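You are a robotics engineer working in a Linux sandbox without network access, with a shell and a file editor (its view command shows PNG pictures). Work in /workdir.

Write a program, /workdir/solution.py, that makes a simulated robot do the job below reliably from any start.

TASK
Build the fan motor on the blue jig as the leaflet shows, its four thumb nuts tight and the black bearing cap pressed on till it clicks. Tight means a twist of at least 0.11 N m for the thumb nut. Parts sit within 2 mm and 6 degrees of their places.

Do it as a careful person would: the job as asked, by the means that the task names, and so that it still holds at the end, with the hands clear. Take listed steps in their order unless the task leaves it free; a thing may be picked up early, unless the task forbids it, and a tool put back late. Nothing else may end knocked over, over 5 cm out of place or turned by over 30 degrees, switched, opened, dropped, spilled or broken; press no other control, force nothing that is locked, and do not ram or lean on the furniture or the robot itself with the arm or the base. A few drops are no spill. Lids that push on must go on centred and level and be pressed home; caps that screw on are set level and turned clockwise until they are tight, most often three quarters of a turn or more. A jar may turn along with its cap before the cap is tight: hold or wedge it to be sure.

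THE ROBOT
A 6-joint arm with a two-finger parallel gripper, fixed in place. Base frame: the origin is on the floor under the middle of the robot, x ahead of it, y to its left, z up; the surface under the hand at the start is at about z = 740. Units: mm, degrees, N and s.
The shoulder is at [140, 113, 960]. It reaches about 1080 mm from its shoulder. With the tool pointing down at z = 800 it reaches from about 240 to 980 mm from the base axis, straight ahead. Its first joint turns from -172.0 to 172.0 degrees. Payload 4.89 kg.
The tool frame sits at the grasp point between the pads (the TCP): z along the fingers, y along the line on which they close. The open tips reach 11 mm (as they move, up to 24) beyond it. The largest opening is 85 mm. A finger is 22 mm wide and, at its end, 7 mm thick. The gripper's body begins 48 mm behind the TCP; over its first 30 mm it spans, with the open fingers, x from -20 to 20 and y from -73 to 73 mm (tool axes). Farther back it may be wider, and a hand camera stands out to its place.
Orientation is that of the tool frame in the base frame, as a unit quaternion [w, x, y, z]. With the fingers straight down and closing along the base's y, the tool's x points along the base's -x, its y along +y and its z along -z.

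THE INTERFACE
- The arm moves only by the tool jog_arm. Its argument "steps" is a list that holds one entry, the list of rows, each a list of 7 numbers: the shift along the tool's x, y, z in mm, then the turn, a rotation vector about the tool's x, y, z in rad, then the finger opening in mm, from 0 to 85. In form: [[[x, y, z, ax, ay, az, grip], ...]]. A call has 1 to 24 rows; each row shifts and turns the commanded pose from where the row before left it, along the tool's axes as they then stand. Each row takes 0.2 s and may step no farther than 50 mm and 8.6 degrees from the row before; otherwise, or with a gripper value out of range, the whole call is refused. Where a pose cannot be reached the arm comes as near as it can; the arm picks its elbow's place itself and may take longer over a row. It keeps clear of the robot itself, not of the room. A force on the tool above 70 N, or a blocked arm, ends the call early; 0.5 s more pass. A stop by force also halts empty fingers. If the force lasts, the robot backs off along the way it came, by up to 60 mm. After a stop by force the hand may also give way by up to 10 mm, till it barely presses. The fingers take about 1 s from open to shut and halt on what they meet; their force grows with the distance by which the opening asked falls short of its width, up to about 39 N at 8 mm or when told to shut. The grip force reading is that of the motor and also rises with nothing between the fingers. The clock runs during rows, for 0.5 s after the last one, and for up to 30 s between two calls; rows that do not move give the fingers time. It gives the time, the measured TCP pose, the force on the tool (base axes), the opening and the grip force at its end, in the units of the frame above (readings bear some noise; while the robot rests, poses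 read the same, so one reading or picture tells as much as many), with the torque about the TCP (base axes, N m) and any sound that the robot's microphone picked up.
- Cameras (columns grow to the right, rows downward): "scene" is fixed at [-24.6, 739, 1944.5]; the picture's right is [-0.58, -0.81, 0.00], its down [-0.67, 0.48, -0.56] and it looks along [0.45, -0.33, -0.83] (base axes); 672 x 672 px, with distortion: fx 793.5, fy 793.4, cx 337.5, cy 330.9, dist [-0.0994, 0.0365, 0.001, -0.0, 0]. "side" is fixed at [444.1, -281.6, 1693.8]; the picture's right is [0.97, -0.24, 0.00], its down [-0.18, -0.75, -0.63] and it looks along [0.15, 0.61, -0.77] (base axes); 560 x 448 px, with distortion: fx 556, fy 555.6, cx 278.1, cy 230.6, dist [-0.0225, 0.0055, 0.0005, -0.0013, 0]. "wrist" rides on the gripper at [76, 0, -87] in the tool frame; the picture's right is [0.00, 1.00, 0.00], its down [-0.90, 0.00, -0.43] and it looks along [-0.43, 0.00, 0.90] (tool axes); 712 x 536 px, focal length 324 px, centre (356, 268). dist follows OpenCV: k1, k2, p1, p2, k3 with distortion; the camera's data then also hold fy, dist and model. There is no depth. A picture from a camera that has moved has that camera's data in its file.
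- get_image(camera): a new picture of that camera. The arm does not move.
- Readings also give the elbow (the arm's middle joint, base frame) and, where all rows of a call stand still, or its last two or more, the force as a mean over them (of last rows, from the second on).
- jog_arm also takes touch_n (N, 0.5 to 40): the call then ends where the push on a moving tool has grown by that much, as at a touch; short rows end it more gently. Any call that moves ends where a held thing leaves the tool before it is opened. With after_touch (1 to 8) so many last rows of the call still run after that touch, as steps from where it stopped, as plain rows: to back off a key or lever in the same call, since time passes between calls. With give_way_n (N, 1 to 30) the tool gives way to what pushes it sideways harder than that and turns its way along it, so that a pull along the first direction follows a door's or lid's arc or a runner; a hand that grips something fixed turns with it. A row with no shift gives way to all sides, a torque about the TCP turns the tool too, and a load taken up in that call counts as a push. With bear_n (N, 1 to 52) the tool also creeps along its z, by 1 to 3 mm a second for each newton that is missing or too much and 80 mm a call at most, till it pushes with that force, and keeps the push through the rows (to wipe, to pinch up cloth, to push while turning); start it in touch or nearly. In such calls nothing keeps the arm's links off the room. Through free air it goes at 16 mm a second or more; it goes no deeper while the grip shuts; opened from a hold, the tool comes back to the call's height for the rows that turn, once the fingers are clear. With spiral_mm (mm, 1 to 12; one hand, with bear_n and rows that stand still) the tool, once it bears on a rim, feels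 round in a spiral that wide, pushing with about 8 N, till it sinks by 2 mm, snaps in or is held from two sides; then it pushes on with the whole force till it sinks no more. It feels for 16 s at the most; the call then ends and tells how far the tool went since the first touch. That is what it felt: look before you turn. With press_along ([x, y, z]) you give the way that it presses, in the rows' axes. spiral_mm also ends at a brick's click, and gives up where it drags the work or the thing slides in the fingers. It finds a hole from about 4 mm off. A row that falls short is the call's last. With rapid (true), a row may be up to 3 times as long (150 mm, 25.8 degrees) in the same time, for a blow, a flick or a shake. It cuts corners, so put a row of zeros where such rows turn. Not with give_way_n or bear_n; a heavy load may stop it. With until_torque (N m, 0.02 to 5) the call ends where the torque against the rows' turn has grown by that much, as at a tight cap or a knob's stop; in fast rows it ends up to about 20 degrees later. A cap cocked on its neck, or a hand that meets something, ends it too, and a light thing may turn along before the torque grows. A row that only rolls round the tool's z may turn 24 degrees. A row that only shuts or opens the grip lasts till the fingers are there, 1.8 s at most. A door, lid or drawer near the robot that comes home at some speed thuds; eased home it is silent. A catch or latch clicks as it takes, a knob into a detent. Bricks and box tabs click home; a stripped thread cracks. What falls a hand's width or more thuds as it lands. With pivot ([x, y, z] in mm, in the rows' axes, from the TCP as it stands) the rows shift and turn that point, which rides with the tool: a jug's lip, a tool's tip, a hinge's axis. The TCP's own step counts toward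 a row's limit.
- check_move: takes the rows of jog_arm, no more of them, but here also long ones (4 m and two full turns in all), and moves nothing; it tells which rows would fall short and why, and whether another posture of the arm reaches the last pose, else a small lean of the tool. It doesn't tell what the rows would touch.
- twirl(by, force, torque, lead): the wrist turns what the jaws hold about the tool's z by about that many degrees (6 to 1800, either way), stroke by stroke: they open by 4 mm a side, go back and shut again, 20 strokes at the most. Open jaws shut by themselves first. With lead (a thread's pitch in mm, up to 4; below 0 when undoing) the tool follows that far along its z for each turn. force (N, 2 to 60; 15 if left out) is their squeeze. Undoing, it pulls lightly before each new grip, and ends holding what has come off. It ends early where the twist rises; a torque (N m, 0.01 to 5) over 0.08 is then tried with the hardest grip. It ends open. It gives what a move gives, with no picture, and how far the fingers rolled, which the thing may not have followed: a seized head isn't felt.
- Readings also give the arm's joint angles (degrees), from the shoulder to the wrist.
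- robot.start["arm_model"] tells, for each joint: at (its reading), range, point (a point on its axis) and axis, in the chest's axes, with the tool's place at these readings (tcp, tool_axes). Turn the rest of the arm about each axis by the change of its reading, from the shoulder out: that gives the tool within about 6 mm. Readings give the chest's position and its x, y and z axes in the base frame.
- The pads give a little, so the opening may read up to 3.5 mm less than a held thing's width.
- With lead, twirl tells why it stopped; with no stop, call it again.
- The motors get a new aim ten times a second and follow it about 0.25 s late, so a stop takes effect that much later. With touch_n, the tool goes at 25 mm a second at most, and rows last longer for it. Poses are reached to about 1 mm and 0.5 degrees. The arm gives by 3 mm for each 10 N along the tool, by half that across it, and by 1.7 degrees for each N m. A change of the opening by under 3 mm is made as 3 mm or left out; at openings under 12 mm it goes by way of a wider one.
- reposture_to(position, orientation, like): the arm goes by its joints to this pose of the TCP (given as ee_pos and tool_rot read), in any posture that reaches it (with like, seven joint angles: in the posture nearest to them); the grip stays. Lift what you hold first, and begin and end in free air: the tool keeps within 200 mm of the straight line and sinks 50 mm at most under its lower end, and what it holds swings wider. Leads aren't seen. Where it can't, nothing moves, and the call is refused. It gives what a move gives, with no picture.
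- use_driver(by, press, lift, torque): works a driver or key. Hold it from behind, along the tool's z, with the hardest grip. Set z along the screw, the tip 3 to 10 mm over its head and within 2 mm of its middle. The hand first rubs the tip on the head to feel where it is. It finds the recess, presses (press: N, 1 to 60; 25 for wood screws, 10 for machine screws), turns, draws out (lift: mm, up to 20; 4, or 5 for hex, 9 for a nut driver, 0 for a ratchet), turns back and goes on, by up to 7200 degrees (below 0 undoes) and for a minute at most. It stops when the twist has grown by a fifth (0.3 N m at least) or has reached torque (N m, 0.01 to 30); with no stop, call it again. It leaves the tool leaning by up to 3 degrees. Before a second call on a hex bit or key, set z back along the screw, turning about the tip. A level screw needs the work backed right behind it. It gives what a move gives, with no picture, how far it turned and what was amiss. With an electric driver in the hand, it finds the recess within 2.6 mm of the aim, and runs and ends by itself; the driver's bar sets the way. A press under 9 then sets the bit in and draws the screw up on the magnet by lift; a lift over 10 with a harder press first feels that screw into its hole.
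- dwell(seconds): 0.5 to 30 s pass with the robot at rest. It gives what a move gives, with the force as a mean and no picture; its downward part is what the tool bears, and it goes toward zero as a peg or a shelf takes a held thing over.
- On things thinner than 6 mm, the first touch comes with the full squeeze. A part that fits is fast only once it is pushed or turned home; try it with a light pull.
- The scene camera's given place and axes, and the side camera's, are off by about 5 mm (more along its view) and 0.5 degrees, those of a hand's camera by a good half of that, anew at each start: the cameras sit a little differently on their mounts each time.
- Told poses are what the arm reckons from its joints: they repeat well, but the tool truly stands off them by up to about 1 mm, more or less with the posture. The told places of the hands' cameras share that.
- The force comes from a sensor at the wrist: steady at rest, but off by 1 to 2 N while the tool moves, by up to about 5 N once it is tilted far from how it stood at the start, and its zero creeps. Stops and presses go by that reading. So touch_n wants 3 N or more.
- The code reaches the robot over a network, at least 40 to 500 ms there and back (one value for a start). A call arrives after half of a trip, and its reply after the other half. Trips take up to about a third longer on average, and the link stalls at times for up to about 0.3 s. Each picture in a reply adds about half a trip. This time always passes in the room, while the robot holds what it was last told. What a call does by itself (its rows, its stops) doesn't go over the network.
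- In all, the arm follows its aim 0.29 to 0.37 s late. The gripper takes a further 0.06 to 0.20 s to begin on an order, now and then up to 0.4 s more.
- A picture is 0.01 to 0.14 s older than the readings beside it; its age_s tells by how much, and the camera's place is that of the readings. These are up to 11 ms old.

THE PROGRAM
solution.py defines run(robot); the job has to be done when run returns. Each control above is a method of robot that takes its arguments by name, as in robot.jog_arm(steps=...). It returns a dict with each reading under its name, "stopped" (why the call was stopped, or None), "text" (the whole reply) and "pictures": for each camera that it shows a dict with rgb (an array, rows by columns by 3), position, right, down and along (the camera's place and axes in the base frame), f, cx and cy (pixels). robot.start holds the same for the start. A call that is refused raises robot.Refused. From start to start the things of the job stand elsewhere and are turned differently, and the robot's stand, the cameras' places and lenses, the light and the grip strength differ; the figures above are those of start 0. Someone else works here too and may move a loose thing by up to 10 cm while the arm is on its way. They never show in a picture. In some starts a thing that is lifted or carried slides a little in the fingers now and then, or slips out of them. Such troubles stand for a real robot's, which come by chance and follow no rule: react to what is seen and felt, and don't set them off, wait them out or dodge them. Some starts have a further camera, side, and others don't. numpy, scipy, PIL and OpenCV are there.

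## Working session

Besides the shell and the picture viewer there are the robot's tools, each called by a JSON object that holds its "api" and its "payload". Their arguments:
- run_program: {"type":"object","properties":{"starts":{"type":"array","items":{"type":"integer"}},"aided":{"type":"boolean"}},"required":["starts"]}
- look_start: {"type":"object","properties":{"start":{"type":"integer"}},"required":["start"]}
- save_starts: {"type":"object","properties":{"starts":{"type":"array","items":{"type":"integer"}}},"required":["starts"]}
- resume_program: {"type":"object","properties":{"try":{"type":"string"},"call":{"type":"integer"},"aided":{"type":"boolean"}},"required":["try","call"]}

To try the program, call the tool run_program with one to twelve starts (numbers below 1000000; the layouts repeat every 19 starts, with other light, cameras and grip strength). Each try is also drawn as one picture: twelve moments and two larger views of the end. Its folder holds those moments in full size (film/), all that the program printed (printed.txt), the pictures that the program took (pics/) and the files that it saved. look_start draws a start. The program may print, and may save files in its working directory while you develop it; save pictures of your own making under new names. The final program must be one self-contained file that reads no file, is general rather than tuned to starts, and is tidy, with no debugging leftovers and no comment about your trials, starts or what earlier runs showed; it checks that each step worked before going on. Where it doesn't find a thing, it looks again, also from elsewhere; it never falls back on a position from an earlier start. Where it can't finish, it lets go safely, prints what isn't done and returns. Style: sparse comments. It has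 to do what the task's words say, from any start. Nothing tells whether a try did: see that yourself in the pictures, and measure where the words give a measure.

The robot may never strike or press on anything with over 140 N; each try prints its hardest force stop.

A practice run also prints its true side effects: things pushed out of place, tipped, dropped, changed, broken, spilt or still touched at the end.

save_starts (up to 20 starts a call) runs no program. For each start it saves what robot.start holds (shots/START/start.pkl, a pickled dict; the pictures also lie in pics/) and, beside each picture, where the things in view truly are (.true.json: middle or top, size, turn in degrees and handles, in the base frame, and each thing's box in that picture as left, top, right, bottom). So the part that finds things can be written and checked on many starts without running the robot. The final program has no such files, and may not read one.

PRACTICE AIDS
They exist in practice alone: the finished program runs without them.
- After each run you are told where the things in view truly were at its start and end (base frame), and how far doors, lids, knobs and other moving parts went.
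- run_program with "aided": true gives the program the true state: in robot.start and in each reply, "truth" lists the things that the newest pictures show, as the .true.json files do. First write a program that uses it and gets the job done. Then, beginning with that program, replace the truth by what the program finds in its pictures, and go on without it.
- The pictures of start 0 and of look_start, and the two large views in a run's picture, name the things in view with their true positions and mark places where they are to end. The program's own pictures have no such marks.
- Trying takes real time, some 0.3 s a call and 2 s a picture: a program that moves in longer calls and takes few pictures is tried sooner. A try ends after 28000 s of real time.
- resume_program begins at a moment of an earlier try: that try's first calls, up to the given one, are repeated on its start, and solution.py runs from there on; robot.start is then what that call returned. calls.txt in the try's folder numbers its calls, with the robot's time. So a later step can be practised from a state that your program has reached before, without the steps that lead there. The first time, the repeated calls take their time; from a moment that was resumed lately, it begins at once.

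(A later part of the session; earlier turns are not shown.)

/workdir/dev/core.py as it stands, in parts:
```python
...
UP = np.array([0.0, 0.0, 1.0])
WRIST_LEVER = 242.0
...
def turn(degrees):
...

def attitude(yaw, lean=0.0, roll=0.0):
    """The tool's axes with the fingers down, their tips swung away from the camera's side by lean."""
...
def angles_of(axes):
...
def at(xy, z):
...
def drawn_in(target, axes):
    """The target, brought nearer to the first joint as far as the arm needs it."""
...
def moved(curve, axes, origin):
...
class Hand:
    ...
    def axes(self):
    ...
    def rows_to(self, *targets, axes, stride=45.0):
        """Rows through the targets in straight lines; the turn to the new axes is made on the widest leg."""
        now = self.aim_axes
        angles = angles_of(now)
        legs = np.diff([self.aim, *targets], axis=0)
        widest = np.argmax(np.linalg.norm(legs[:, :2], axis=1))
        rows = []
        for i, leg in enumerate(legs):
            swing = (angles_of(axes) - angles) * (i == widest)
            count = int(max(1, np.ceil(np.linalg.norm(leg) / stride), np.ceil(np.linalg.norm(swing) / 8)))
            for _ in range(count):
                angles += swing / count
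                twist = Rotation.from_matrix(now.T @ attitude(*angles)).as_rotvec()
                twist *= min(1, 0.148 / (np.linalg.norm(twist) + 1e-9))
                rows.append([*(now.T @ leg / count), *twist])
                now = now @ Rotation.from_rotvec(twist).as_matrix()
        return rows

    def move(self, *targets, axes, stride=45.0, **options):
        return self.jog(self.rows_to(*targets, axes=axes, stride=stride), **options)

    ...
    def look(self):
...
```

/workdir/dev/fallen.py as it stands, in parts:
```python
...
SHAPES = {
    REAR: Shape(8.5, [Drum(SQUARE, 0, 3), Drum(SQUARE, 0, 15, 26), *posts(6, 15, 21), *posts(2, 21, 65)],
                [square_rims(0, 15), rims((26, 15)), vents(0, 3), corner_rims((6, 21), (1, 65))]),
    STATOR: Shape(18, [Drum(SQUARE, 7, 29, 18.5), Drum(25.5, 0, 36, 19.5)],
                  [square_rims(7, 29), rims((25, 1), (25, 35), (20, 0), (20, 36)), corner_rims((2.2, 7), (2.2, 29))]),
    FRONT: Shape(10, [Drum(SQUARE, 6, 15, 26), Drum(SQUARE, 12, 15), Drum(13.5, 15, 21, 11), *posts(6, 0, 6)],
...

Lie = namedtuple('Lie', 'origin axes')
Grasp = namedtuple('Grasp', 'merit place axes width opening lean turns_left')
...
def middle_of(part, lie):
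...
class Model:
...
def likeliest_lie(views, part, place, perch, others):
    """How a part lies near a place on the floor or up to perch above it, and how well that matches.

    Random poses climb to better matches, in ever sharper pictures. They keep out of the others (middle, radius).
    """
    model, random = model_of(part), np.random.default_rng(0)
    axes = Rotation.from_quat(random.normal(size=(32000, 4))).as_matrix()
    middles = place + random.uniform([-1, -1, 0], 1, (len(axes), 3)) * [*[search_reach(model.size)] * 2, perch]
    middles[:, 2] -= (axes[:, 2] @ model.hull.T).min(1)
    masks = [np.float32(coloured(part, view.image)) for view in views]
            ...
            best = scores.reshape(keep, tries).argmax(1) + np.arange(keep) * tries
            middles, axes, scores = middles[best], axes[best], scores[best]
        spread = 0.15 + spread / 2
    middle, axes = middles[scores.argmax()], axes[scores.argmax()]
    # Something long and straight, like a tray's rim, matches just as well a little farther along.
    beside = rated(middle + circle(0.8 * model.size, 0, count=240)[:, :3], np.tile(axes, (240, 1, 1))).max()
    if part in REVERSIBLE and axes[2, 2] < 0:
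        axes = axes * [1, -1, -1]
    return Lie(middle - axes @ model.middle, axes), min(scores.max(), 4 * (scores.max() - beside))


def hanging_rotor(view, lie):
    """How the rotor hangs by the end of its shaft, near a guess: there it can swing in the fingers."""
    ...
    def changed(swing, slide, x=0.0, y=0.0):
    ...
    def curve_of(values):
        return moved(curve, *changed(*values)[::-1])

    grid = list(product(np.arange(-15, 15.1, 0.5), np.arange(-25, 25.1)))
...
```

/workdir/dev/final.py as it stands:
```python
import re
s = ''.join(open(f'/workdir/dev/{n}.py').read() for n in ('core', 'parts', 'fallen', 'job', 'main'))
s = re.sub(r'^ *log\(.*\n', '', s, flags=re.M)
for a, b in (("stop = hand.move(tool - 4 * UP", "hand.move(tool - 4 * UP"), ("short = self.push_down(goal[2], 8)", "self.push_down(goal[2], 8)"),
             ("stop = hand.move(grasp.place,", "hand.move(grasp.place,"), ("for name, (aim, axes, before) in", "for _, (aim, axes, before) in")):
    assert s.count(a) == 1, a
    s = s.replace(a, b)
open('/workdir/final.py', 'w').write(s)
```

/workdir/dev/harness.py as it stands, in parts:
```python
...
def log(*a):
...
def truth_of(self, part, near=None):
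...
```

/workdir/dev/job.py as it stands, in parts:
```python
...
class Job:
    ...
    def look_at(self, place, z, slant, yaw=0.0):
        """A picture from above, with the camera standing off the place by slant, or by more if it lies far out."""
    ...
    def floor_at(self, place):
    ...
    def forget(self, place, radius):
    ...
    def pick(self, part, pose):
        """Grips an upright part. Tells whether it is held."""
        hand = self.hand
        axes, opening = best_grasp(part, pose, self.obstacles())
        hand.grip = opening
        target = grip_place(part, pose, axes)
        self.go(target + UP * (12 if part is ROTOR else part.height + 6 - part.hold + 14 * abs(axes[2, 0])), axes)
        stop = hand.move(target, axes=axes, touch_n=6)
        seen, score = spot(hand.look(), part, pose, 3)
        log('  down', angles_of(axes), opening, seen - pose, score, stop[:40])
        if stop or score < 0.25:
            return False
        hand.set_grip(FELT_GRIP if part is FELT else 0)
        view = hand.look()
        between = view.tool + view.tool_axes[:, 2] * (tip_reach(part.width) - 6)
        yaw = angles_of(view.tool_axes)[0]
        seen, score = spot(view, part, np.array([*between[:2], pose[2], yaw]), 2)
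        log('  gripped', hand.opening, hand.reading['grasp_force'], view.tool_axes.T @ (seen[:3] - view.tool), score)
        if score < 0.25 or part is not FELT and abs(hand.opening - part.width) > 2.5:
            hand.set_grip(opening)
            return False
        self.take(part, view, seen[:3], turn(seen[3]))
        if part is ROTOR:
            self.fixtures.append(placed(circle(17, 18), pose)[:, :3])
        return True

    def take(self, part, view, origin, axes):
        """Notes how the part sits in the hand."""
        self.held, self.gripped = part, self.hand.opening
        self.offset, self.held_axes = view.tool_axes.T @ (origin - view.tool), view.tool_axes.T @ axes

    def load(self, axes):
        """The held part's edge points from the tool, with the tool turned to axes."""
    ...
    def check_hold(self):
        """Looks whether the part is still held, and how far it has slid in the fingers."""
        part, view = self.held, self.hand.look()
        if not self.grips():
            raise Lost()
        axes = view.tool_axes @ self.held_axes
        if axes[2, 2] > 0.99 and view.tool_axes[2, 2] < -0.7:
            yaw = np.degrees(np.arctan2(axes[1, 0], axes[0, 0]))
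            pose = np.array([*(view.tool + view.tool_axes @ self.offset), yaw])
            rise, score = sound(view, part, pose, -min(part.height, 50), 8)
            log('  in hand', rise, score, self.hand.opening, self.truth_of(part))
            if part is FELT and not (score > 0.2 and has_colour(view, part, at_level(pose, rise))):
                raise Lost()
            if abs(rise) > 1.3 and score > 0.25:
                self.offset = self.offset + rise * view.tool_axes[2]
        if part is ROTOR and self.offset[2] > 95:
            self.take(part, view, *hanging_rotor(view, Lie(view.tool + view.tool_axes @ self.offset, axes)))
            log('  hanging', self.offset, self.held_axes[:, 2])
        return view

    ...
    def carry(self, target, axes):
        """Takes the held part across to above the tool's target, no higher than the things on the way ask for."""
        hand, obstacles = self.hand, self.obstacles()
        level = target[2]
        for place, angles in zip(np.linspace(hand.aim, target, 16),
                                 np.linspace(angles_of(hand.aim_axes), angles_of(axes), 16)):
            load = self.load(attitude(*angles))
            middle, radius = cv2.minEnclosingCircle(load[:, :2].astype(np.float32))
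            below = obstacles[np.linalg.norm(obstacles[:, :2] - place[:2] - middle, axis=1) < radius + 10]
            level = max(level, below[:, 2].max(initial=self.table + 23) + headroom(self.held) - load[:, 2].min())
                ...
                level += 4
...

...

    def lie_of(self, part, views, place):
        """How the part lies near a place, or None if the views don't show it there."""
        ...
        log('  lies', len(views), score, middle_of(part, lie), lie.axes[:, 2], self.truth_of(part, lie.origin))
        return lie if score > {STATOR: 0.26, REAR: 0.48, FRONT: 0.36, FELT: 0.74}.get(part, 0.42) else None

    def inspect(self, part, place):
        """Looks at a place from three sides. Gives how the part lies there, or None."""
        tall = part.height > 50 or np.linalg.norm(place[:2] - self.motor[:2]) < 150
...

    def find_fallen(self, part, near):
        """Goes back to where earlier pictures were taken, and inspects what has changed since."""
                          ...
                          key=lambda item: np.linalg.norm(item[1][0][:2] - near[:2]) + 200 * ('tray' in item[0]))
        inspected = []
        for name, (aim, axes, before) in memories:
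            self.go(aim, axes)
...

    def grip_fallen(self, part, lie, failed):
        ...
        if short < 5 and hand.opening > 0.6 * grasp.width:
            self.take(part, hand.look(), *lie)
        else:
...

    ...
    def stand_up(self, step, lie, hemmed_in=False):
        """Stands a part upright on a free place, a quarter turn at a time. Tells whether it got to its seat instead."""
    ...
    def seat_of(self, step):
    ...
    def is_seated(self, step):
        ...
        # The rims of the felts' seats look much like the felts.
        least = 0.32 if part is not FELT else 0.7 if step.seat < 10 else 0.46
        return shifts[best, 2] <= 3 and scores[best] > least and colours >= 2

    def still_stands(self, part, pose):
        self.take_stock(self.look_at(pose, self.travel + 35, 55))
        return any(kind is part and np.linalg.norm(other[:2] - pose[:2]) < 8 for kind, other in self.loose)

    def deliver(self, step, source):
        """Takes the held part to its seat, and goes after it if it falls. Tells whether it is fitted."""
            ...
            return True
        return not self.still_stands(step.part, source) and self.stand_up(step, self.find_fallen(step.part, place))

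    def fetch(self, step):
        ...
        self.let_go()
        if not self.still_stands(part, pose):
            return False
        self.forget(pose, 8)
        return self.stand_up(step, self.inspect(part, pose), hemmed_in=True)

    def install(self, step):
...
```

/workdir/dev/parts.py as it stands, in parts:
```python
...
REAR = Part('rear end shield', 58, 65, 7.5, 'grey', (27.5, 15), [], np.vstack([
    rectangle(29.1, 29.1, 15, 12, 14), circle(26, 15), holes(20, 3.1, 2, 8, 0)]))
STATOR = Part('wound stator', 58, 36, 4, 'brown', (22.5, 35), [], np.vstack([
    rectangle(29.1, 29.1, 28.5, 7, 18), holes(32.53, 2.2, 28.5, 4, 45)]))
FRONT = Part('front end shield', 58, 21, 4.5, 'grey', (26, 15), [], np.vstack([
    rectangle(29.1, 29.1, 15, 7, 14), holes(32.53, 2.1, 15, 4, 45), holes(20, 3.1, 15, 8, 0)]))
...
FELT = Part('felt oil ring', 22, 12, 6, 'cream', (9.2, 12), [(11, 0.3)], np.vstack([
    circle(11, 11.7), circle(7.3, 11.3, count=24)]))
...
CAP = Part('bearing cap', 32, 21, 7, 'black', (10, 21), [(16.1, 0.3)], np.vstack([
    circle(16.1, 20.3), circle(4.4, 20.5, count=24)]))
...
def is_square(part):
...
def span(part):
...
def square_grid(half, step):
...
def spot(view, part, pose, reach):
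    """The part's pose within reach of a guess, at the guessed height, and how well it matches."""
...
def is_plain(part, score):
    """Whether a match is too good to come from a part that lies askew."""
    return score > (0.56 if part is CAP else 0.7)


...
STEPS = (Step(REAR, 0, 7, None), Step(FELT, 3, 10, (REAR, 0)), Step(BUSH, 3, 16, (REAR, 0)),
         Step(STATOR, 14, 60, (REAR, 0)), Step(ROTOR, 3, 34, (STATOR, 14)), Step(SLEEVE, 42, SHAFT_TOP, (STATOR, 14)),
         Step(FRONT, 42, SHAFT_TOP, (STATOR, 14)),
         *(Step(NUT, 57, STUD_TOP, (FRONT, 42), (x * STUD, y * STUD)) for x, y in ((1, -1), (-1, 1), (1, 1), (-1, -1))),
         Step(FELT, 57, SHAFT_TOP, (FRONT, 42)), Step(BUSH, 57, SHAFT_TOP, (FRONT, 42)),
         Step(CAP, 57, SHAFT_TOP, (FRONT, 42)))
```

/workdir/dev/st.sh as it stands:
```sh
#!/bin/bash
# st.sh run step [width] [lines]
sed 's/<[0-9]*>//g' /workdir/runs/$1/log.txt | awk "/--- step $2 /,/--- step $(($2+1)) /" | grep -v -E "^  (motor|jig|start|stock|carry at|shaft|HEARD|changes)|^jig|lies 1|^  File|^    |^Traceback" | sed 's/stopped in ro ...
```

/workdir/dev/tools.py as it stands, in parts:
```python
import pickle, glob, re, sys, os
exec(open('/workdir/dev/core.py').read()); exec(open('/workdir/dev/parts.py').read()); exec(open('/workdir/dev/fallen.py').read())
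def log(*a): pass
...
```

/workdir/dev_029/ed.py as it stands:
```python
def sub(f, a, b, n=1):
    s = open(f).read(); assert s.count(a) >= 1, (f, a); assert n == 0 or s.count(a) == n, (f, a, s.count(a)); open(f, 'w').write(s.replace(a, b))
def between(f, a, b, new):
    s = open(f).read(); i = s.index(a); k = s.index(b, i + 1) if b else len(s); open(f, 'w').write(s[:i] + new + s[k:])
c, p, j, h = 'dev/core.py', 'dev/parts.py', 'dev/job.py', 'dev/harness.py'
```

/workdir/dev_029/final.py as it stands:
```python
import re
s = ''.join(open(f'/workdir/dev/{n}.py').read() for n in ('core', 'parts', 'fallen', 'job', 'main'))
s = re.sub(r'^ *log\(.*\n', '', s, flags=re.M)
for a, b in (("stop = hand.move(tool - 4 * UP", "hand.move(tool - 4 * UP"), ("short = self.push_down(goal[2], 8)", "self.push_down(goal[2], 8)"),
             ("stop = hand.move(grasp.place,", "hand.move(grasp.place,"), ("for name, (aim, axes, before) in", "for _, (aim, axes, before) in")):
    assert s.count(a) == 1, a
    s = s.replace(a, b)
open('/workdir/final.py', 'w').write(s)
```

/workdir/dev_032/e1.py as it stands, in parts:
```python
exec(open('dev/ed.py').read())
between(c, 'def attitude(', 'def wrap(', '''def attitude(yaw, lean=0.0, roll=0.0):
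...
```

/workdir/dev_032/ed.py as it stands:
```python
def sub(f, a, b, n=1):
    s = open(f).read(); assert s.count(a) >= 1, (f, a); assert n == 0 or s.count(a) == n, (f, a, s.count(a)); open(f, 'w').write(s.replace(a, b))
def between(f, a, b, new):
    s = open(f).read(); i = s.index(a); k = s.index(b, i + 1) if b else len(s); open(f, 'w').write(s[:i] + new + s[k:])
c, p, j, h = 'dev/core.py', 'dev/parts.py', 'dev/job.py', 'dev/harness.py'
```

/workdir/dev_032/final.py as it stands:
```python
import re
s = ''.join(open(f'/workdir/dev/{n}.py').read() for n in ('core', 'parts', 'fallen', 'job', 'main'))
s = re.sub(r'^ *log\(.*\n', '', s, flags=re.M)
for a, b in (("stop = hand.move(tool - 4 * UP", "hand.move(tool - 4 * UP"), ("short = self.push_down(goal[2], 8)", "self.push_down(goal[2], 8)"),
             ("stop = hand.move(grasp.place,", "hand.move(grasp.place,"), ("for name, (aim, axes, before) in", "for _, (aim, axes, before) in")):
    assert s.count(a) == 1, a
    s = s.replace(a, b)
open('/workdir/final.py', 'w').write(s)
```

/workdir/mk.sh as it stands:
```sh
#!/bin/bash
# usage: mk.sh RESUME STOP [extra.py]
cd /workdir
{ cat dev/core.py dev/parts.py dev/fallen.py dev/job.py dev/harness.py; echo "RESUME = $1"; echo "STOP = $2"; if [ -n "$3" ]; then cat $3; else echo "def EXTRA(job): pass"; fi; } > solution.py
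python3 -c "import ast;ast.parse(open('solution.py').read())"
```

```bash
cd /workdir && python3 - <<'E'
exec(open('dev/ed.py').read())
f='dev/fallen.py'
sub(p, "return score > (0.56 if part is CAP else 0.7)", "return score > (0.82 if is_square(part) else 0.56 if part is CAP else 0.7)")
sub(f, "Lie = namedtuple('Lie', 'origin axes')", "Lie = namedtuple('Lie', 'origin axes match', defaults=[0.0])")
sub(f, "return Lie(middle - axes @ model.middle, axes), min(scores.max(), 4 * (scores.max() - beside))",
       "return Lie(middle - axes @ model.middle, axes, min(scores.max(), 4 * (scores.max() - beside)))")
sub(f, """        return moved(curve, *changed(*values)[::-1])
""", """        origin, axes, _ = changed(*values)
        return moved(curve, axes, origin)
""")
sub(f, '"""How a part lies near a place on the floor or up to perch above it, and how well that matches.', '"""How a part lies near a place on the floor, or up to perch above it.')
sub(j, "self.take(part, view, seen[:3], turn(seen[3]))", "self.take(part, view, Lie(seen[:3], turn(seen[3])))")
sub(j, "def take(self, part, view, origin, axes):", "def take(self, part, view, lie):")
sub(j, "view.tool_axes.T @ (origin - view.tool), view.tool_axes.T @ axes", "view.tool_axes.T @ (lie.origin - view.tool), view.tool_axes.T @ lie.axes")
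sub(j, "view, *hanging_rotor(", "view, hanging_rotor(")
sub(j, "hand.look(), *lie)", "hand.look(), lie)")
between(j, "    def lie_of(self", "    def inspect(self", '''    def others_than(self, part, views, place):
        """The parts near a place that might be mistaken for the fallen one, as middles and radii."""
        unique = sum(step.part is part for step in STEPS) == 1
        loose = [(kind, pose) for kind, pose in self.loose
                 if np.linalg.norm(pose[:2] - place[:2]) < 120 and not (unique and kind is part)]
        others = [(*pose[:2], pose[2] + min(kind.height / 2, 28), 0.7 * span(kind)) for kind, pose in loose
                  if any(is_plain(kind, spot(view, kind, pose, 3)[1]) for view in views)]
        others += [(*self.seat_of(step)[:3] + SHAPES[step.part].waist * UP, 16 if is_square(part) else 10)
                   for step in STEPS[:self.done] if step.part is part or is_square(part) and is_square(step.part)]
        return np.reshape(others, (-1, 4))

    def lie_of(self, part, views, place):
        """How the part lies near a place, or None if the views don't show it there."""
        floors = [self.floor_at(place[:2] + shift[:2]) for shift in square_grid(20, 20)]
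        perch = 70 if self.done and np.linalg.norm(place[:2] - self.motor[:2]) < 50 else np.ptp(floors) + 8
        lie = likeliest_lie(views, part, at(place, min(floors)), perch, self.others_than(part, views, place))
        log('  lies', len(views), lie.match, middle_of(part, lie), lie.axes[:, 2], self.truth_of(part, lie.origin))
        return lie if lie.match > {STATOR: 0.26, FRONT: 0.36, FELT: 0.74}.get(part, 0.42) else None

''')
sub(j, "        inspected = []\n", "        inspected, doubtful = [], []\n")
sub(j, """                    if lie:
                        return lie
        return None
""", """                    if lie and lie.match > 0.55:
                        return lie
                    doubtful += [lie] * bool(lie)
        return max(doubtful, key=lambda lie: lie.match, default=None)
""")
between(j, "    def still_stands(self", "    def deliver(self", '''    def still_stands(self, part, pose):
        return is_plain(part, spot(self.look_at(pose, self.travel, 15), part, pose, 3)[1])

''')
sub(j, """        return not self.still_stands(step.part, source) and self.stand_up(step, self.find_fallen(step.part, place))
""", """        if self.still_stands(step.part, source):
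            return self.stand_up(step, self.inspect(step.part, source))
        return self.stand_up(step, self.find_fallen(step.part, place))
""")
sub(j, """        if not self.still_stands(part, pose):
            return False
        self.forget(pose, 8)
        return self.stand_up(step, self.inspect(part, pose), hemmed_in=True)
""", """        return self.still_stands(part, pose) and self.stand_up(step, self.inspect(part, pose), hemmed_in=True)
""")
sub(j, "least = 0.32 if part is not FELT else 0.7 if step.seat < 10 else 0.46", "least = {REAR: 0.75, FRONT: 0.55, FELT: 0.7 if step.seat < 10 else 0.46}.get(part, 0.32)")
between(c, "        now = self.aim_axes\n", "    def move(self", '''        place, now = self.aim, self.aim_axes
        angles = angles_of(now)
        legs = np.diff([place, *targets], axis=0)
        widest = np.argmax(np.linalg.norm(legs[:, :2], axis=1))
        rows = []
        for i, (target, leg) in enumerate(zip(targets, legs)):
            swing = (angles_of(axes) - angles) * (i == widest)
            length, sweep = np.linalg.norm(leg), np.linalg.norm(swing)
            # A leaning tool swings the wrist outward as it turns, maybe beyond the arm's reach.
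            leaning = sweep > 12 and np.abs([angles[1:], angles[1:] + swing[1:]]).max() > 12
            count = int(np.ceil(max(1, (length + leaning * np.radians(sweep) * WRIST_LEVER) / stride, sweep / 8)))
            for left in reversed(range(count)):
                angles += swing / count
                goal = target - leg * left / count
                if leaning and left:
                    goal = drawn_in(goal, attitude(*angles))
                twist = Rotation.from_matrix(now.T @ attitude(*angles)).as_rotvec()
                twist *= min(1, 0.148 / (np.linalg.norm(twist) + 1e-9))
                shift = (goal - place) * min(1, 49 / (np.linalg.norm(goal - place) + 1e-9))
                rows.append([*(now.T @ shift), *twist])
                place, now = place + shift, now @ Rotation.from_rotvec(twist).as_matrix()
        return rows

''')
sub(j, """            load = self.load(attitude(*angles))
""", """            place, load = drawn_in(at(place, level), attitude(*angles)), self.load(attitude(*angles))
""")
E
grep -n "likeliest_lie\|Lie(" dev/job.py dev/fallen.py | cut -c1-140; grep -n "^--- step [036] " runs/038_start30[0-9]/log.txt | sed 's/runs.038_start//; s/.log.txt:[0-9]*:--- step//; s/ t .*//' | tr '\n' ';'; nproc
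```

```text
dev/job.py:229:        self.take(part, view, Lie(seen[:3], turn(seen[3])))
dev/job.py:262:            self.take(part, view, hanging_rotor(view, Lie(view.tool + view.tool_axes @ self.offset, axes)))
dev/job.py:363:        lie = likeliest_lie(views, part, at(place, min(floors)), perch, self.others_than(part, views, place))
dev/fallen.py:126:def likeliest_lie(views, part, place, perch, others):
dev/fallen.py:167:    return Lie(middle - axes @ model.middle, axes, min(scores.max(), 4 * (scores.max() - beside)))
dev/fallen.py:176:        return Lie(lie.origin + 100 * lie.axes[:, 2] + (slide - 100) * axes[:, 2] + view.tool_axes @ [x, y, 0], axes)
300 3 call 181;300 6 call 286;302 3 call 159;302 6 call 312;303 3 call 168;303 6 call 321;304 3 call 195;305 3 call 166;305 6 call 470;306 3 call 158;306 6 call 627;307 3 call 195;307 6 call 349;308 3 call 170;308 6 call 331;309 3 call 165;2
```

```bash
cd /workdir && ./mk.sh None 7 dev/drops.py
```

```text
(no output)
```

{"api": "run_program", "payload": {"starts": [300,301,302,303,304,305,309,310], "aided": true}}

```text
start 300: the program ran to its end; ended at 856 s after 430 calls; force stops 0; side effects: none; picture: runs/039_start300/film.png
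truly, at the start (base frame, mm): motor jig middle [820.0, 215.0, 752.0], turned -90.0 degrees; rear end shield middle [708.0, 419.0, 776.0], turned -98.0 degrees; wound stator middle [815.0, 404.0, 762.0], turned -98.0 degrees; rotor middle [856.0, -30.0, 798.0], turned -90.0 degrees; spacer sleeve middle [856.0, 32.0, 749.0], turned -90.0 degrees; front end shield middle [828.0, 499.0, 754.0], turned -98.0 degrees; felt oil ring middle [703.0, 541.0, 750.0], turned -98.0 degrees; bronze bush middle [790.0, 32.0, 753.0], turned -90.0 degrees; felt oil ring middle [740.0, 488.0, 750.0], turned -98.0 degrees; bronze bush middle [790.0, -30.0, 753.0], turned -90.0 degrees; bearing cap middle [856.0, -92.0, 754.0], turned -90.0 degrees; thumb nut middle [724.0, 32.0, 751.0], turned -90.0 degrees; thumb nut middle [724.0, -30.0, 751.0], turned -90.0 degrees; thumb nut middle [724.0, -92.0, 751.0], turned -90.0 degrees; thumb nut middle [790.0, -92.0, 751.0], turned -90.0 degrees; rotor tray middle [790.0, -30.0, 751.0], turned -90.0 degrees
truly, at the end (base frame, mm): motor jig middle [820.0, 215.0, 752.0], turned -90.0 degrees; rear end shield middle [820.0, 215.0, 790.0], turned -90.0 degrees; wound stator middle [819.0, 215.0, 790.0], turned -180.0 degrees; rotor middle [819.0, 214.0, 815.0], turned -90.0 degrees; spacer sleeve middle [819.0, 214.0, 806.0], turned -60.0 degrees; front end shield middle [819.0, 215.0, 810.0], turned -90.0 degrees; felt oil ring middle [703.0, 541.0, 750.0], turned -98.0 degrees; bronze bush middle [742.0, 107.0, 749.0], turned -92.0 degrees; felt oil ring middle [819.0, 214.0, 767.0], turned -104.0 degrees; bronze bush middle [819.0, 214.0, 770.0], turned -104.0 degrees; bearing cap middle [856.0, -92.0, 754.0], turned -90.0 degrees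; thumb nut middle [724.0, 32.0, 751.0], turned -90.0 degrees; thumb nut middle [724.0, -30.0, 751.0], turned -90.0 degrees; thumb nut middle [724.0, -92.0, 751.0], turned -90.0 degrees; thumb nut middle [790.0, -92.0, 751.0], turned -90.0 degrees; motor leaflet middle [1091.0, 234.0, 873.0], turned -80.0 degrees
OK 7

start 301: the program ran to its end; ended at 718 s after 333 calls; force stops 0; side effects: none; picture: runs/039_start301/film.png
truly, at the start (base frame, mm): motor jig middle [670.0, 265.0, 752.0], turned -90.0 degrees; rear end shield middle [564.0, 483.0, 776.0], turned -95.0 degrees; wound stator middle [672.0, 474.0, 762.0], turned -95.0 degrees; rotor middle [706.0, 20.0, 798.0], turned -90.0 degrees; spacer sleeve middle [706.0, 82.0, 749.0], turned -90.0 degrees; front end shield middle [679.0, 570.0, 754.0], turned -95.0 degrees; felt oil ring middle [552.0, 604.0, 750.0], turned -95.0 degrees; bronze bush middle [640.0, 82.0, 753.0], turned -90.0 degrees; felt oil ring middle [592.0, 553.0, 750.0], turned -95.0 degrees; bronze bush middle [640.0, 20.0, 753.0], turned -90.0 degrees; bearing cap middle [706.0, -42.0, 754.0], turned -90.0 degrees; thumb nut middle [574.0, 82.0, 751.0], turned -90.0 degrees; thumb nut middle [574.0, 20.0, 751.0], turned -90.0 degrees; thumb nut middle [574.0, -42.0, 751.0], turned -90.0 degrees; thumb nut middle [640.0, -42.0, 751.0], turned -90.0 degrees; motor casting tray middle [622.0, 526.0, 746.0], turned -95.0 degrees
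truly, at the end (base frame, mm): motor jig middle [741.0, 216.0, 752.0], turned -91.0 degrees; rear end shield middle [742.0, 216.0, 790.0], turned -91.0 degrees; wound stator middle [741.0, 216.0, 790.0], turned 179.0 degrees; rotor middle [742.0, 216.0, 815.0], turned -91.0 degrees; spacer sleeve middle [741.0, 216.0, 806.0], turned -91.0 degrees; front end shield middle [741.0, 216.0, 810.0], turned -91.0 degrees; felt oil ring middle [552.0, 604.0, 750.0], turned -95.0 degrees; bronze bush middle [742.0, 216.0, 770.0], turned -91.0 degrees; felt oil ring middle [741.0, 216.0, 767.0], turned -105.0 degrees; bronze bush middle [640.0, 20.0, 753.0], turned -90.0 degrees; bearing cap middle [706.0, -42.0, 754.0], turned -90.0 degrees; thumb nut middle [574.0, 82.0, 751.0], turned -90.0 degrees; thumb nut middle [574.0, 20.0, 751.0], turned -90.0 degrees; thumb nut middle [574.0, -42.0, 751.0], turned -90.0 degrees; thumb nut middle [640.0, -42.0, 751.0], turned -90.0 degrees; motor leaflet middle [954.0, 265.0, 873.0], turned -108.0 degrees
OK 7

start 302: the program ran to its end; ended at 727 s after 376 calls; force stops 0; side effects: none; picture: runs/039_start302/film.png
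truly, at the start (base frame, mm): motor jig middle [620.0, 215.0, 752.0], turned -90.0 degrees; rear end shield middle [520.0, 431.0, 776.0], turned -95.0 degrees; wound stator middle [627.0, 422.0, 762.0], turned -95.0 degrees; rotor middle [656.0, -30.0, 798.0], turned -90.0 degrees; spacer sleeve middle [656.0, 32.0, 749.0], turned -90.0 degrees; front end shield middle [636.0, 517.0, 754.0], turned -95.0 degrees; felt oil ring middle [509.0, 553.0, 750.0], turned -95.0 degrees; bronze bush middle [590.0, 32.0, 753.0], turned -90.0 degrees; felt oil ring middle [548.0, 501.0, 750.0], turned -95.0 degrees; bronze bush middle [590.0, -30.0, 753.0], turned -90.0 degrees; bearing cap middle [656.0, -92.0, 754.0], turned -90.0 degrees; thumb nut middle [524.0, 32.0, 751.0], turned -90.0 degrees; thumb nut middle [524.0, -30.0, 751.0], turned -90.0 degrees; thumb nut middle [524.0, -92.0, 751.0], turned -90.0 degrees; thumb nut middle [590.0, -92.0, 751.0], turned -90.0 degrees; rotor tray middle [590.0, -30.0, 751.0], turned -90.0 degrees
truly, at the end (base frame, mm): motor jig middle [620.0, 215.0, 752.0], turned -90.0 degrees; rear end shield middle [620.0, 215.0, 790.0], turned -91.0 degrees; wound stator middle [620.0, 215.0, 790.0], turned 89.0 degrees; rotor middle [621.0, 214.0, 815.0], turned -90.0 degrees; spacer sleeve middle [621.0, 215.0, 806.0], turned -95.0 degrees; front end shield middle [620.0, 215.0, 810.0], turned -91.0 degrees; felt oil ring middle [509.0, 553.0, 750.0], turned -95.0 degrees; bronze bush middle [621.0, 214.0, 770.0], turned -57.0 degrees; felt oil ring middle [620.0, 214.0, 767.0], turned -96.0 degrees; bronze bush middle [590.0, -30.0, 753.0], turned -90.0 degrees; bearing cap middle [656.0, -92.0, 754.0], turned -90.0 degrees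; thumb nut middle [524.0, 32.0, 751.0], turned -90.0 degrees; thumb nut middle [524.0, -30.0, 751.0], turned -90.0 degrees; thumb nut middle [524.0, -92.0, 751.0], turned -90.0 degrees; thumb nut middle [590.0, -92.0, 751.0], turned -90.0 degrees; motor leaflet middle [911.0, 210.0, 873.0], turned -81.0 degrees
OK 7

start 303: the program ran to its end; ended at 1109 s after 510 calls; force stops 0; side effects: none; picture: runs/039_start303/film.png
truly, at the start (base frame, mm): motor jig middle [770.0, 265.0, 752.0], turned -90.0 degrees; rear end shield middle [667.0, 468.0, 776.0], turned -101.0 degrees; wound stator middle [773.0, 448.0, 762.0], turned -101.0 degrees; rotor middle [804.0, 18.0, 798.0], turned -88.0 degrees; spacer sleeve middle [802.0, 79.0, 749.0], turned -88.0 degrees; front end shield middle [790.0, 543.0, 754.0], turned -101.0 degrees; felt oil ring middle [667.0, 590.0, 750.0], turned -101.0 degrees; bronze bush middle [736.0, 77.0, 753.0], turned -88.0 degrees; felt oil ring middle [701.0, 535.0, 750.0], turned -101.0 degrees; bronze bush middle [738.0, 15.0, 753.0], turned -88.0 degrees; bearing cap middle [806.0, -44.0, 754.0], turned -88.0 degrees; thumb nut middle [670.0, 75.0, 751.0], turned -88.0 degrees; thumb nut middle [672.0, 13.0, 751.0], turned -88.0 degrees; thumb nut middle [674.0, -49.0, 751.0], turned -88.0 degrees; thumb nut middle [740.0, -47.0, 751.0], turned -88.0 degrees; rotor tray middle [738.0, 15.0, 751.0], turned -88.0 degrees
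truly, at the end (base frame, mm): motor jig middle [770.0, 265.0, 752.0], turned -90.0 degrees; rear end shield middle [770.0, 265.0, 790.0], turned -90.0 degrees; wound stator middle [769.0, 265.0, 790.0], turned -90.0 degrees; rotor middle [769.0, 265.0, 815.0], turned -88.0 degrees; spacer sleeve middle [769.0, 265.0, 806.0], turned -175.0 degrees; front end shield middle [769.0, 265.0, 810.0], turned -90.0 degrees; felt oil ring middle [667.0, 590.0, 750.0], turned -101.0 degrees; bronze bush middle [770.0, 265.0, 770.0], turned -46.0 degrees; felt oil ring middle [770.0, 264.0, 767.0], turned -105.0 degrees; bronze bush middle [738.0, 15.0, 753.0], turned -88.0 degrees; bearing cap middle [806.0, -44.0, 754.0], turned -88.0 degrees; thumb nut middle [670.0, 75.0, 751.0], turned -88.0 degrees; thumb nut middle [672.0, 13.0, 751.0], turned -88.0 degrees; thumb nut middle [674.0, -49.0, 751.0], turned -88.0 degrees; thumb nut middle [740.0, -47.0, 751.0], turned -88.0 degrees; motor leaflet middle [1063.0, 283.0, 873.0], turned -84.0 degrees
OK 7

start 304: the program ran to its end; ended at 1105 s after 469 calls; force stops 0; side effects: none; picture: runs/039_start304/film.png
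truly, at the start (base frame, mm): motor jig middle [670.0, 365.0, 752.0], turned -90.0 degrees; rear end shield middle [568.0, 571.0, 776.0], turned -95.0 degrees; wound stator middle [676.0, 561.0, 762.0], turned -95.0 degrees; rotor middle [706.0, 120.0, 798.0], turned -90.0 degrees; spacer sleeve middle [706.0, 182.0, 749.0], turned -90.0 degrees; front end shield middle [685.0, 656.0, 754.0], turned -95.0 degrees; felt oil ring middle [558.0, 693.0, 750.0], turned -95.0 degrees; bronze bush middle [640.0, 182.0, 753.0], turned -90.0 degrees; felt oil ring middle [597.0, 641.0, 750.0], turned -95.0 degrees; bronze bush middle [640.0, 120.0, 753.0], turned -90.0 degrees; bearing cap middle [706.0, 58.0, 754.0], turned -90.0 degrees; thumb nut middle [574.0, 182.0, 751.0], turned -90.0 degrees; thumb nut middle [574.0, 120.0, 751.0], turned -90.0 degrees; thumb nut middle [574.0, 58.0, 751.0], turned -90.0 degrees; thumb nut middle [640.0, 58.0, 751.0], turned -90.0 degrees; rotor tray middle [640.0, 120.0, 751.0], turned -90.0 degrees
truly, at the end (base frame, mm): motor jig middle [670.0, 365.0, 752.0], turned -90.0 degrees; rear end shield middle [670.0, 365.0, 790.0], turned -90.0 degrees; wound stator middle [670.0, 366.0, 790.0], turned -90.0 degrees; rotor middle [670.0, 366.0, 815.0], turned -90.0 degrees; spacer sleeve middle [670.0, 366.0, 806.0], turned -87.0 degrees; front end shield middle [670.0, 366.0, 810.0], turned -90.0 degrees; felt oil ring middle [558.0, 693.0, 750.0], turned -95.0 degrees; bronze bush middle [670.0, 366.0, 770.0], turned 110.0 degrees; felt oil ring middle [670.0, 365.0, 767.0], turned -97.0 degrees; bronze bush middle [640.0, 120.0, 753.0], turned -90.0 degrees; bearing cap middle [706.0, 58.0, 754.0], turned -90.0 degrees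; thumb nut middle [574.0, 182.0, 751.0], turned -90.0 degrees; thumb nut middle [574.0, 120.0, 751.0], turned -90.0 degrees; thumb nut middle [574.0, 58.0, 751.0], turned -90.0 degrees; thumb nut middle [640.0, 58.0, 751.0], turned -90.0 degrees; motor leaflet middle [948.0, 393.0, 873.0], turned -78.0 degrees
OK 7

start 305: the program ran to its end; ended at 584 s after 346 calls; force stops 0; side effects: none; picture: runs/039_start305/film.png
truly, at the start (base frame, mm): motor jig middle [720.0, 265.0, 752.0], turned -90.0 degrees; rear end shield middle [630.0, 461.0, 776.0], turned -93.0 degrees; wound stator middle [738.0, 456.0, 762.0], turned -93.0 degrees; rotor middle [756.0, 20.0, 798.0], turned -90.0 degrees; spacer sleeve middle [756.0, 82.0, 749.0], turned -90.0 degrees; front end shield middle [743.0, 552.0, 754.0], turned -93.0 degrees; felt oil ring middle [614.0, 582.0, 750.0], turned -93.0 degrees; bronze bush middle [690.0, 82.0, 753.0], turned -90.0 degrees; felt oil ring middle [656.0, 532.0, 750.0], turned -93.0 degrees; bronze bush middle [690.0, 20.0, 753.0], turned -90.0 degrees; bearing cap middle [756.0, -42.0, 754.0], turned -90.0 degrees; thumb nut middle [624.0, 82.0, 751.0], turned -90.0 degrees; thumb nut middle [624.0, 20.0, 751.0], turned -90.0 degrees; thumb nut middle [624.0, -42.0, 751.0], turned -90.0 degrees; thumb nut middle [690.0, -42.0, 751.0], turned -90.0 degrees; motor casting tray middle [687.0, 506.0, 746.0], turned -93.0 degrees
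truly, at the end (base frame, mm): motor jig middle [720.0, 265.0, 752.0], turned -90.0 degrees; rear end shield middle [720.0, 265.0, 790.0], turned -90.0 degrees; wound stator middle [721.0, 265.0, 790.0], turned 0.0 degrees; rotor middle [721.0, 265.0, 815.0], turned -90.0 degrees; spacer sleeve middle [721.0, 264.0, 806.0], turned -165.0 degrees; front end shield middle [720.0, 265.0, 810.0], turned -90.0 degrees; felt oil ring middle [614.0, 582.0, 750.0], turned -93.0 degrees; bronze bush middle [721.0, 265.0, 770.0], turned -90.0 degrees; felt oil ring middle [721.0, 265.0, 767.0], turned -94.0 degrees; bronze bush middle [690.0, 20.0, 753.0], turned -90.0 degrees; bearing cap middle [756.0, -42.0, 754.0], turned -90.0 degrees; thumb nut middle [624.0, 82.0, 751.0], turned -90.0 degrees; thumb nut middle [624.0, 20.0, 751.0], turned -90.0 degrees; thumb nut middle [624.0, -42.0, 751.0], turned -90.0 degrees; thumb nut middle [690.0, -42.0, 751.0], turned -90.0 degrees; motor leaflet middle [1020.0, 281.0, 873.0], turned -86.0 degrees
OK 7

start 309: the program ran to its end; ended at 603 s after 375 calls; force stops 0; side effects: none; picture: runs/039_start309/film.png
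truly, at the start (base frame, mm): motor jig middle [820.0, 315.0, 752.0], turned -90.0 degrees; rear end shield middle [730.0, 513.0, 776.0], turned -86.0 degrees; wound stator middle [837.0, 519.0, 762.0], turned -86.0 degrees; rotor middle [856.0, 70.0, 798.0], turned -90.0 degrees; spacer sleeve middle [856.0, 132.0, 749.0], turned -90.0 degrees; front end shield middle [831.0, 615.0, 754.0], turned -86.0 degrees; felt oil ring middle [700.0, 631.0, 750.0], turned -86.0 degrees; bronze bush middle [790.0, 132.0, 753.0], turned -90.0 degrees; felt oil ring middle [747.0, 586.0, 750.0], turned -86.0 degrees; bronze bush middle [790.0, 70.0, 753.0], turned -90.0 degrees; bearing cap middle [856.0, 8.0, 754.0], turned -90.0 degrees; thumb nut middle [724.0, 132.0, 751.0], turned -90.0 degrees; thumb nut middle [724.0, 70.0, 751.0], turned -90.0 degrees; thumb nut middle [724.0, 8.0, 751.0], turned -90.0 degrees; thumb nut middle [790.0, 8.0, 751.0], turned -90.0 degrees; rotor tray middle [790.0, 70.0, 751.0], turned -90.0 degrees
truly, at the end (base frame, mm): motor jig middle [820.0, 315.0, 752.0], turned -90.0 degrees; rear end shield middle [820.0, 315.0, 790.0], turned 90.0 degrees; wound stator middle [820.0, 316.0, 790.0], turned 0.0 degrees; rotor middle [821.0, 316.0, 815.0], turned -90.0 degrees; spacer sleeve middle [820.0, 316.0, 806.0], turned 10.0 degrees; front end shield middle [821.0, 316.0, 810.0], turned -90.0 degrees; felt oil ring middle [700.0, 631.0, 750.0], turned -86.0 degrees; bronze bush middle [821.0, 316.0, 770.0], turned -65.0 degrees; felt oil ring middle [820.0, 316.0, 767.0], turned -87.0 degrees; bronze bush middle [796.0, 113.0, 753.0], turned -90.0 degrees; bearing cap middle [856.0, 8.0, 754.0], turned -90.0 degrees; thumb nut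 middle [724.0, 132.0, 751.0], turned -90.0 degrees; thumb nut middle [724.0, 70.0, 751.0], turned -90.0 degrees; thumb nut middle [724.0, 8.0, 751.0], turned -90.0 degrees; thumb nut middle [790.0, 8.0, 751.0], turned -90.0 degrees; motor leaflet middle [1098.0, 284.0, 873.0], turned -102.0 degrees
OK 7

start 310: the program ran to its end; ended at 849 s after 397 calls; force stops 0; side effects: none; picture: runs/039_start310/film.png
truly, at the start (base frame, mm): motor jig middle [720.0, 215.0, 752.0], turned -90.0 degrees; rear end shield middle [632.0, 410.0, 776.0], turned -93.0 degrees; wound stator middle [739.0, 404.0, 762.0], turned -93.0 degrees; rotor middle [756.0, -49.0, 798.0], turned -89.0 degrees; spacer sleeve middle [755.0, 13.0, 749.0], turned -89.0 degrees; front end shield middle [745.0, 500.0, 754.0], turned -93.0 degrees; felt oil ring middle [617.0, 531.0, 750.0], turned -93.0 degrees; bronze bush middle [689.0, 12.0, 753.0], turned -89.0 degrees; felt oil ring middle [658.0, 481.0, 750.0], turned -93.0 degrees; bronze bush middle [690.0, -50.0, 753.0], turned -89.0 degrees; bearing cap middle [757.0, -111.0, 754.0], turned -89.0 degrees; thumb nut middle [623.0, 11.0, 751.0], turned -89.0 degrees; thumb nut middle [624.0, -51.0, 751.0], turned -89.0 degrees; thumb nut middle [625.0, -113.0, 751.0], turned -89.0 degrees; thumb nut middle [691.0, -112.0, 751.0], turned -89.0 degrees
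truly, at the end (base frame, mm): motor jig middle [720.0, 215.0, 752.0], turned -90.0 degrees; rear end shield middle [720.0, 215.0, 790.0], turned -90.0 degrees; wound stator middle [721.0, 215.0, 790.0], turned 179.0 degrees; rotor middle [721.0, 216.0, 815.0], turned -87.0 degrees; spacer sleeve middle [721.0, 216.0, 806.0], turned -90.0 degrees; front end shield middle [720.0, 216.0, 810.0], turned -91.0 degrees; felt oil ring middle [617.0, 531.0, 750.0], turned -93.0 degrees; bronze bush middle [721.0, 216.0, 770.0], turned -81.0 degrees; felt oil ring middle [721.0, 216.0, 767.0], turned -94.0 degrees; bronze bush middle [690.0, -50.0, 753.0], turned -89.0 degrees; bearing cap middle [757.0, -111.0, 754.0], turned -89.0 degrees; thumb nut middle [623.0, 11.0, 751.0], turned -89.0 degrees; thumb nut middle [624.0, -51.0, 751.0], turned -89.0 degrees; thumb nut middle [625.0, -113.0, 751.0], turned -89.0 degrees; thumb nut middle [691.0, -112.0, 751.0], turned -89.0 degrees; motor leaflet middle [1032.0, 244.0, 873.0], turned -89.0 degrees
OK 7
```

```bash
cd /workdir && ls && ls dev && cat mk.sh && wc -l dev/core.py dev/parts.py dev/fallen.py dev/job.py dev/main.py
```

```text
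cam.py
dev
dev_019
dev_021
dev_024
dev_029
dev_032
final.py
lib.py
m.png
m004.npy
m2.png
mk.sh
pics
runs
shots
solution.py
start0
t1.py
t10.py
t11.py
t2.py
t3.py
t4.py
t5.py
t6.py
t7.py
t8.py
t9.py
vis.py
cl.py
core.py
drops.py
e1.py
e2.py
e3.py
e4.py
ed.py
fallen.py
final.py
finder.py
harness.py
job.py
lg.sh
main.py
neg.py
odd.py
parts.py
poses.pkl
quick.py
s1.py
s2.py
s3.py
s4.py
s5.py
s6.py
s7.py
s8.py
s9.py
st.sh
stage1.py
tools.py
x1.py
x2.py
x3.py
x4.py
x5.py
x6.py
x7.py
y1.py
y2.py
y3.py
#!/bin/bash
# usage: mk.sh RESUME STOP [extra.py]
cd /workdir
{ cat dev/core.py dev/parts.py dev/fallen.py dev/job.py dev/harness.py; echo "RESUME = $1"; echo "STOP = $2"; if [ -n "$3" ]; then cat $3; else echo "def EXTRA(job): pass"; fi; } > solution.py
python3 -c "import ast;ast.parse(open('solution.py').read())"
  476 dev/core.py
  204 dev/parts.py
  250 dev/fallen.py
  652 dev/job.py
   17 dev/main.py
 1599 total
```

```bash
cd /workdir && python3 dev/final.py && wc -l final.py && awk 'length>120 {print FILENAME": "FNR": "length}' final.py; grep -n "log(\|truth" final.py; dev/st.sh 039_start300 2 200 60
```

```text
1569 final.py
--- step 2 call 113 t 198.9
 WILL DROP bronze bush 0.41
bronze bush above [790.3 32.28 744.11 0. ] 0.84 [true [790.0, 32.0] foot -13.8 yaw -90.0 tilt 0]
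 down [-0. -0. 0.] 32 [0.22 -0. 0. 0. ] 0.74 
 gripped 17.9 42.8 [-0.2 0.04 36.91] 0.63
 in hand -0.25 0.71 17.9 [true [799.0, 92.0] foot 17.2 yaw -90.0 tilt 1]
 DROPPED [811.8 166.2 872. ]
 go stop left the tool [-7.55 -49.32 0.28]
 LOST [811.8 166.2 872. ] [true [805.0, 99.0] foot -19.8 yaw -92.0 tilt 80]
 lies 3 0.49 [804.63 98.95 748.84] [0.09 -0.98 0.16] [true [805.0, 99.0] foot -19.8 yaw -92.0 tilt 80]
 lies 3 0.47 [804.59 98.96 748.52] [0.1 -0.98 0.15] [true [805.0, 99.0] foot -19.8 yaw -92.0 tilt 80]
 grasp 3.79 [805.43 90. 768.27] [95.16 15. 0. ] 26 -60 0.0
 gripped 0.78 17.9
 free place (np.float64(11.153808999714284), array([675.91, 131.09, 740.11]))
 set down [675.91 131.09 740.11] [90. -60. -0.] [0.22 0.45 0.1 ] F [true [676.0, 131.0] foot -17.8 yaw -93.0 tilt 5]
 lies 3 0.77 [675.89 132.07 748.38] [-0. 0.01 1. ] [true [676.0, 132.0] foot -17.8 yaw -92.0 tilt 0]
bronze bush above [675.59 132.26 740.11 130.32] 0.78 [true [676.0, 132.0] foot -17.8 yaw -92.0 tilt 0]
 down [-0. -0. 0.] 32 [-2.21 0.16 0. 0. ] 0.03 
bronze bush above [790.03 -29.85 744.11 0. ] 0.83 [true [790.0, -30.0] foot -13.8 yaw -90.0 tilt 0]
 down [-0. -0. 0.] 32 [0.53 0.03 0. 0. ] 0.71 
 gripped 17.9 43.1 [-1.51 0.11 36.38] 0.6
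 in hand -0.5 0.7 17.9 [true [805.0, 91.0] foot 17.2 yaw -90.0 tilt 0]
 in hand -0.75 0.68 17.2 [true [820.0, 215.0] foot 76.2 yaw -104.0 tilt 0]
 lowered [0.46 0.86 0.7 ] [0.4 0.2 0.1]
 in hand 0.5 0.5 17.2 [true [820.0, 216.0] foot 3.2 yaw -104.0 tilt 0]
 seated [0. 1. -2.] 0.78 3 [true [820.0, 216.0] foot 3.2 yaw -104.0 tilt 0]
--- step 3 call 204 t 475.9
```

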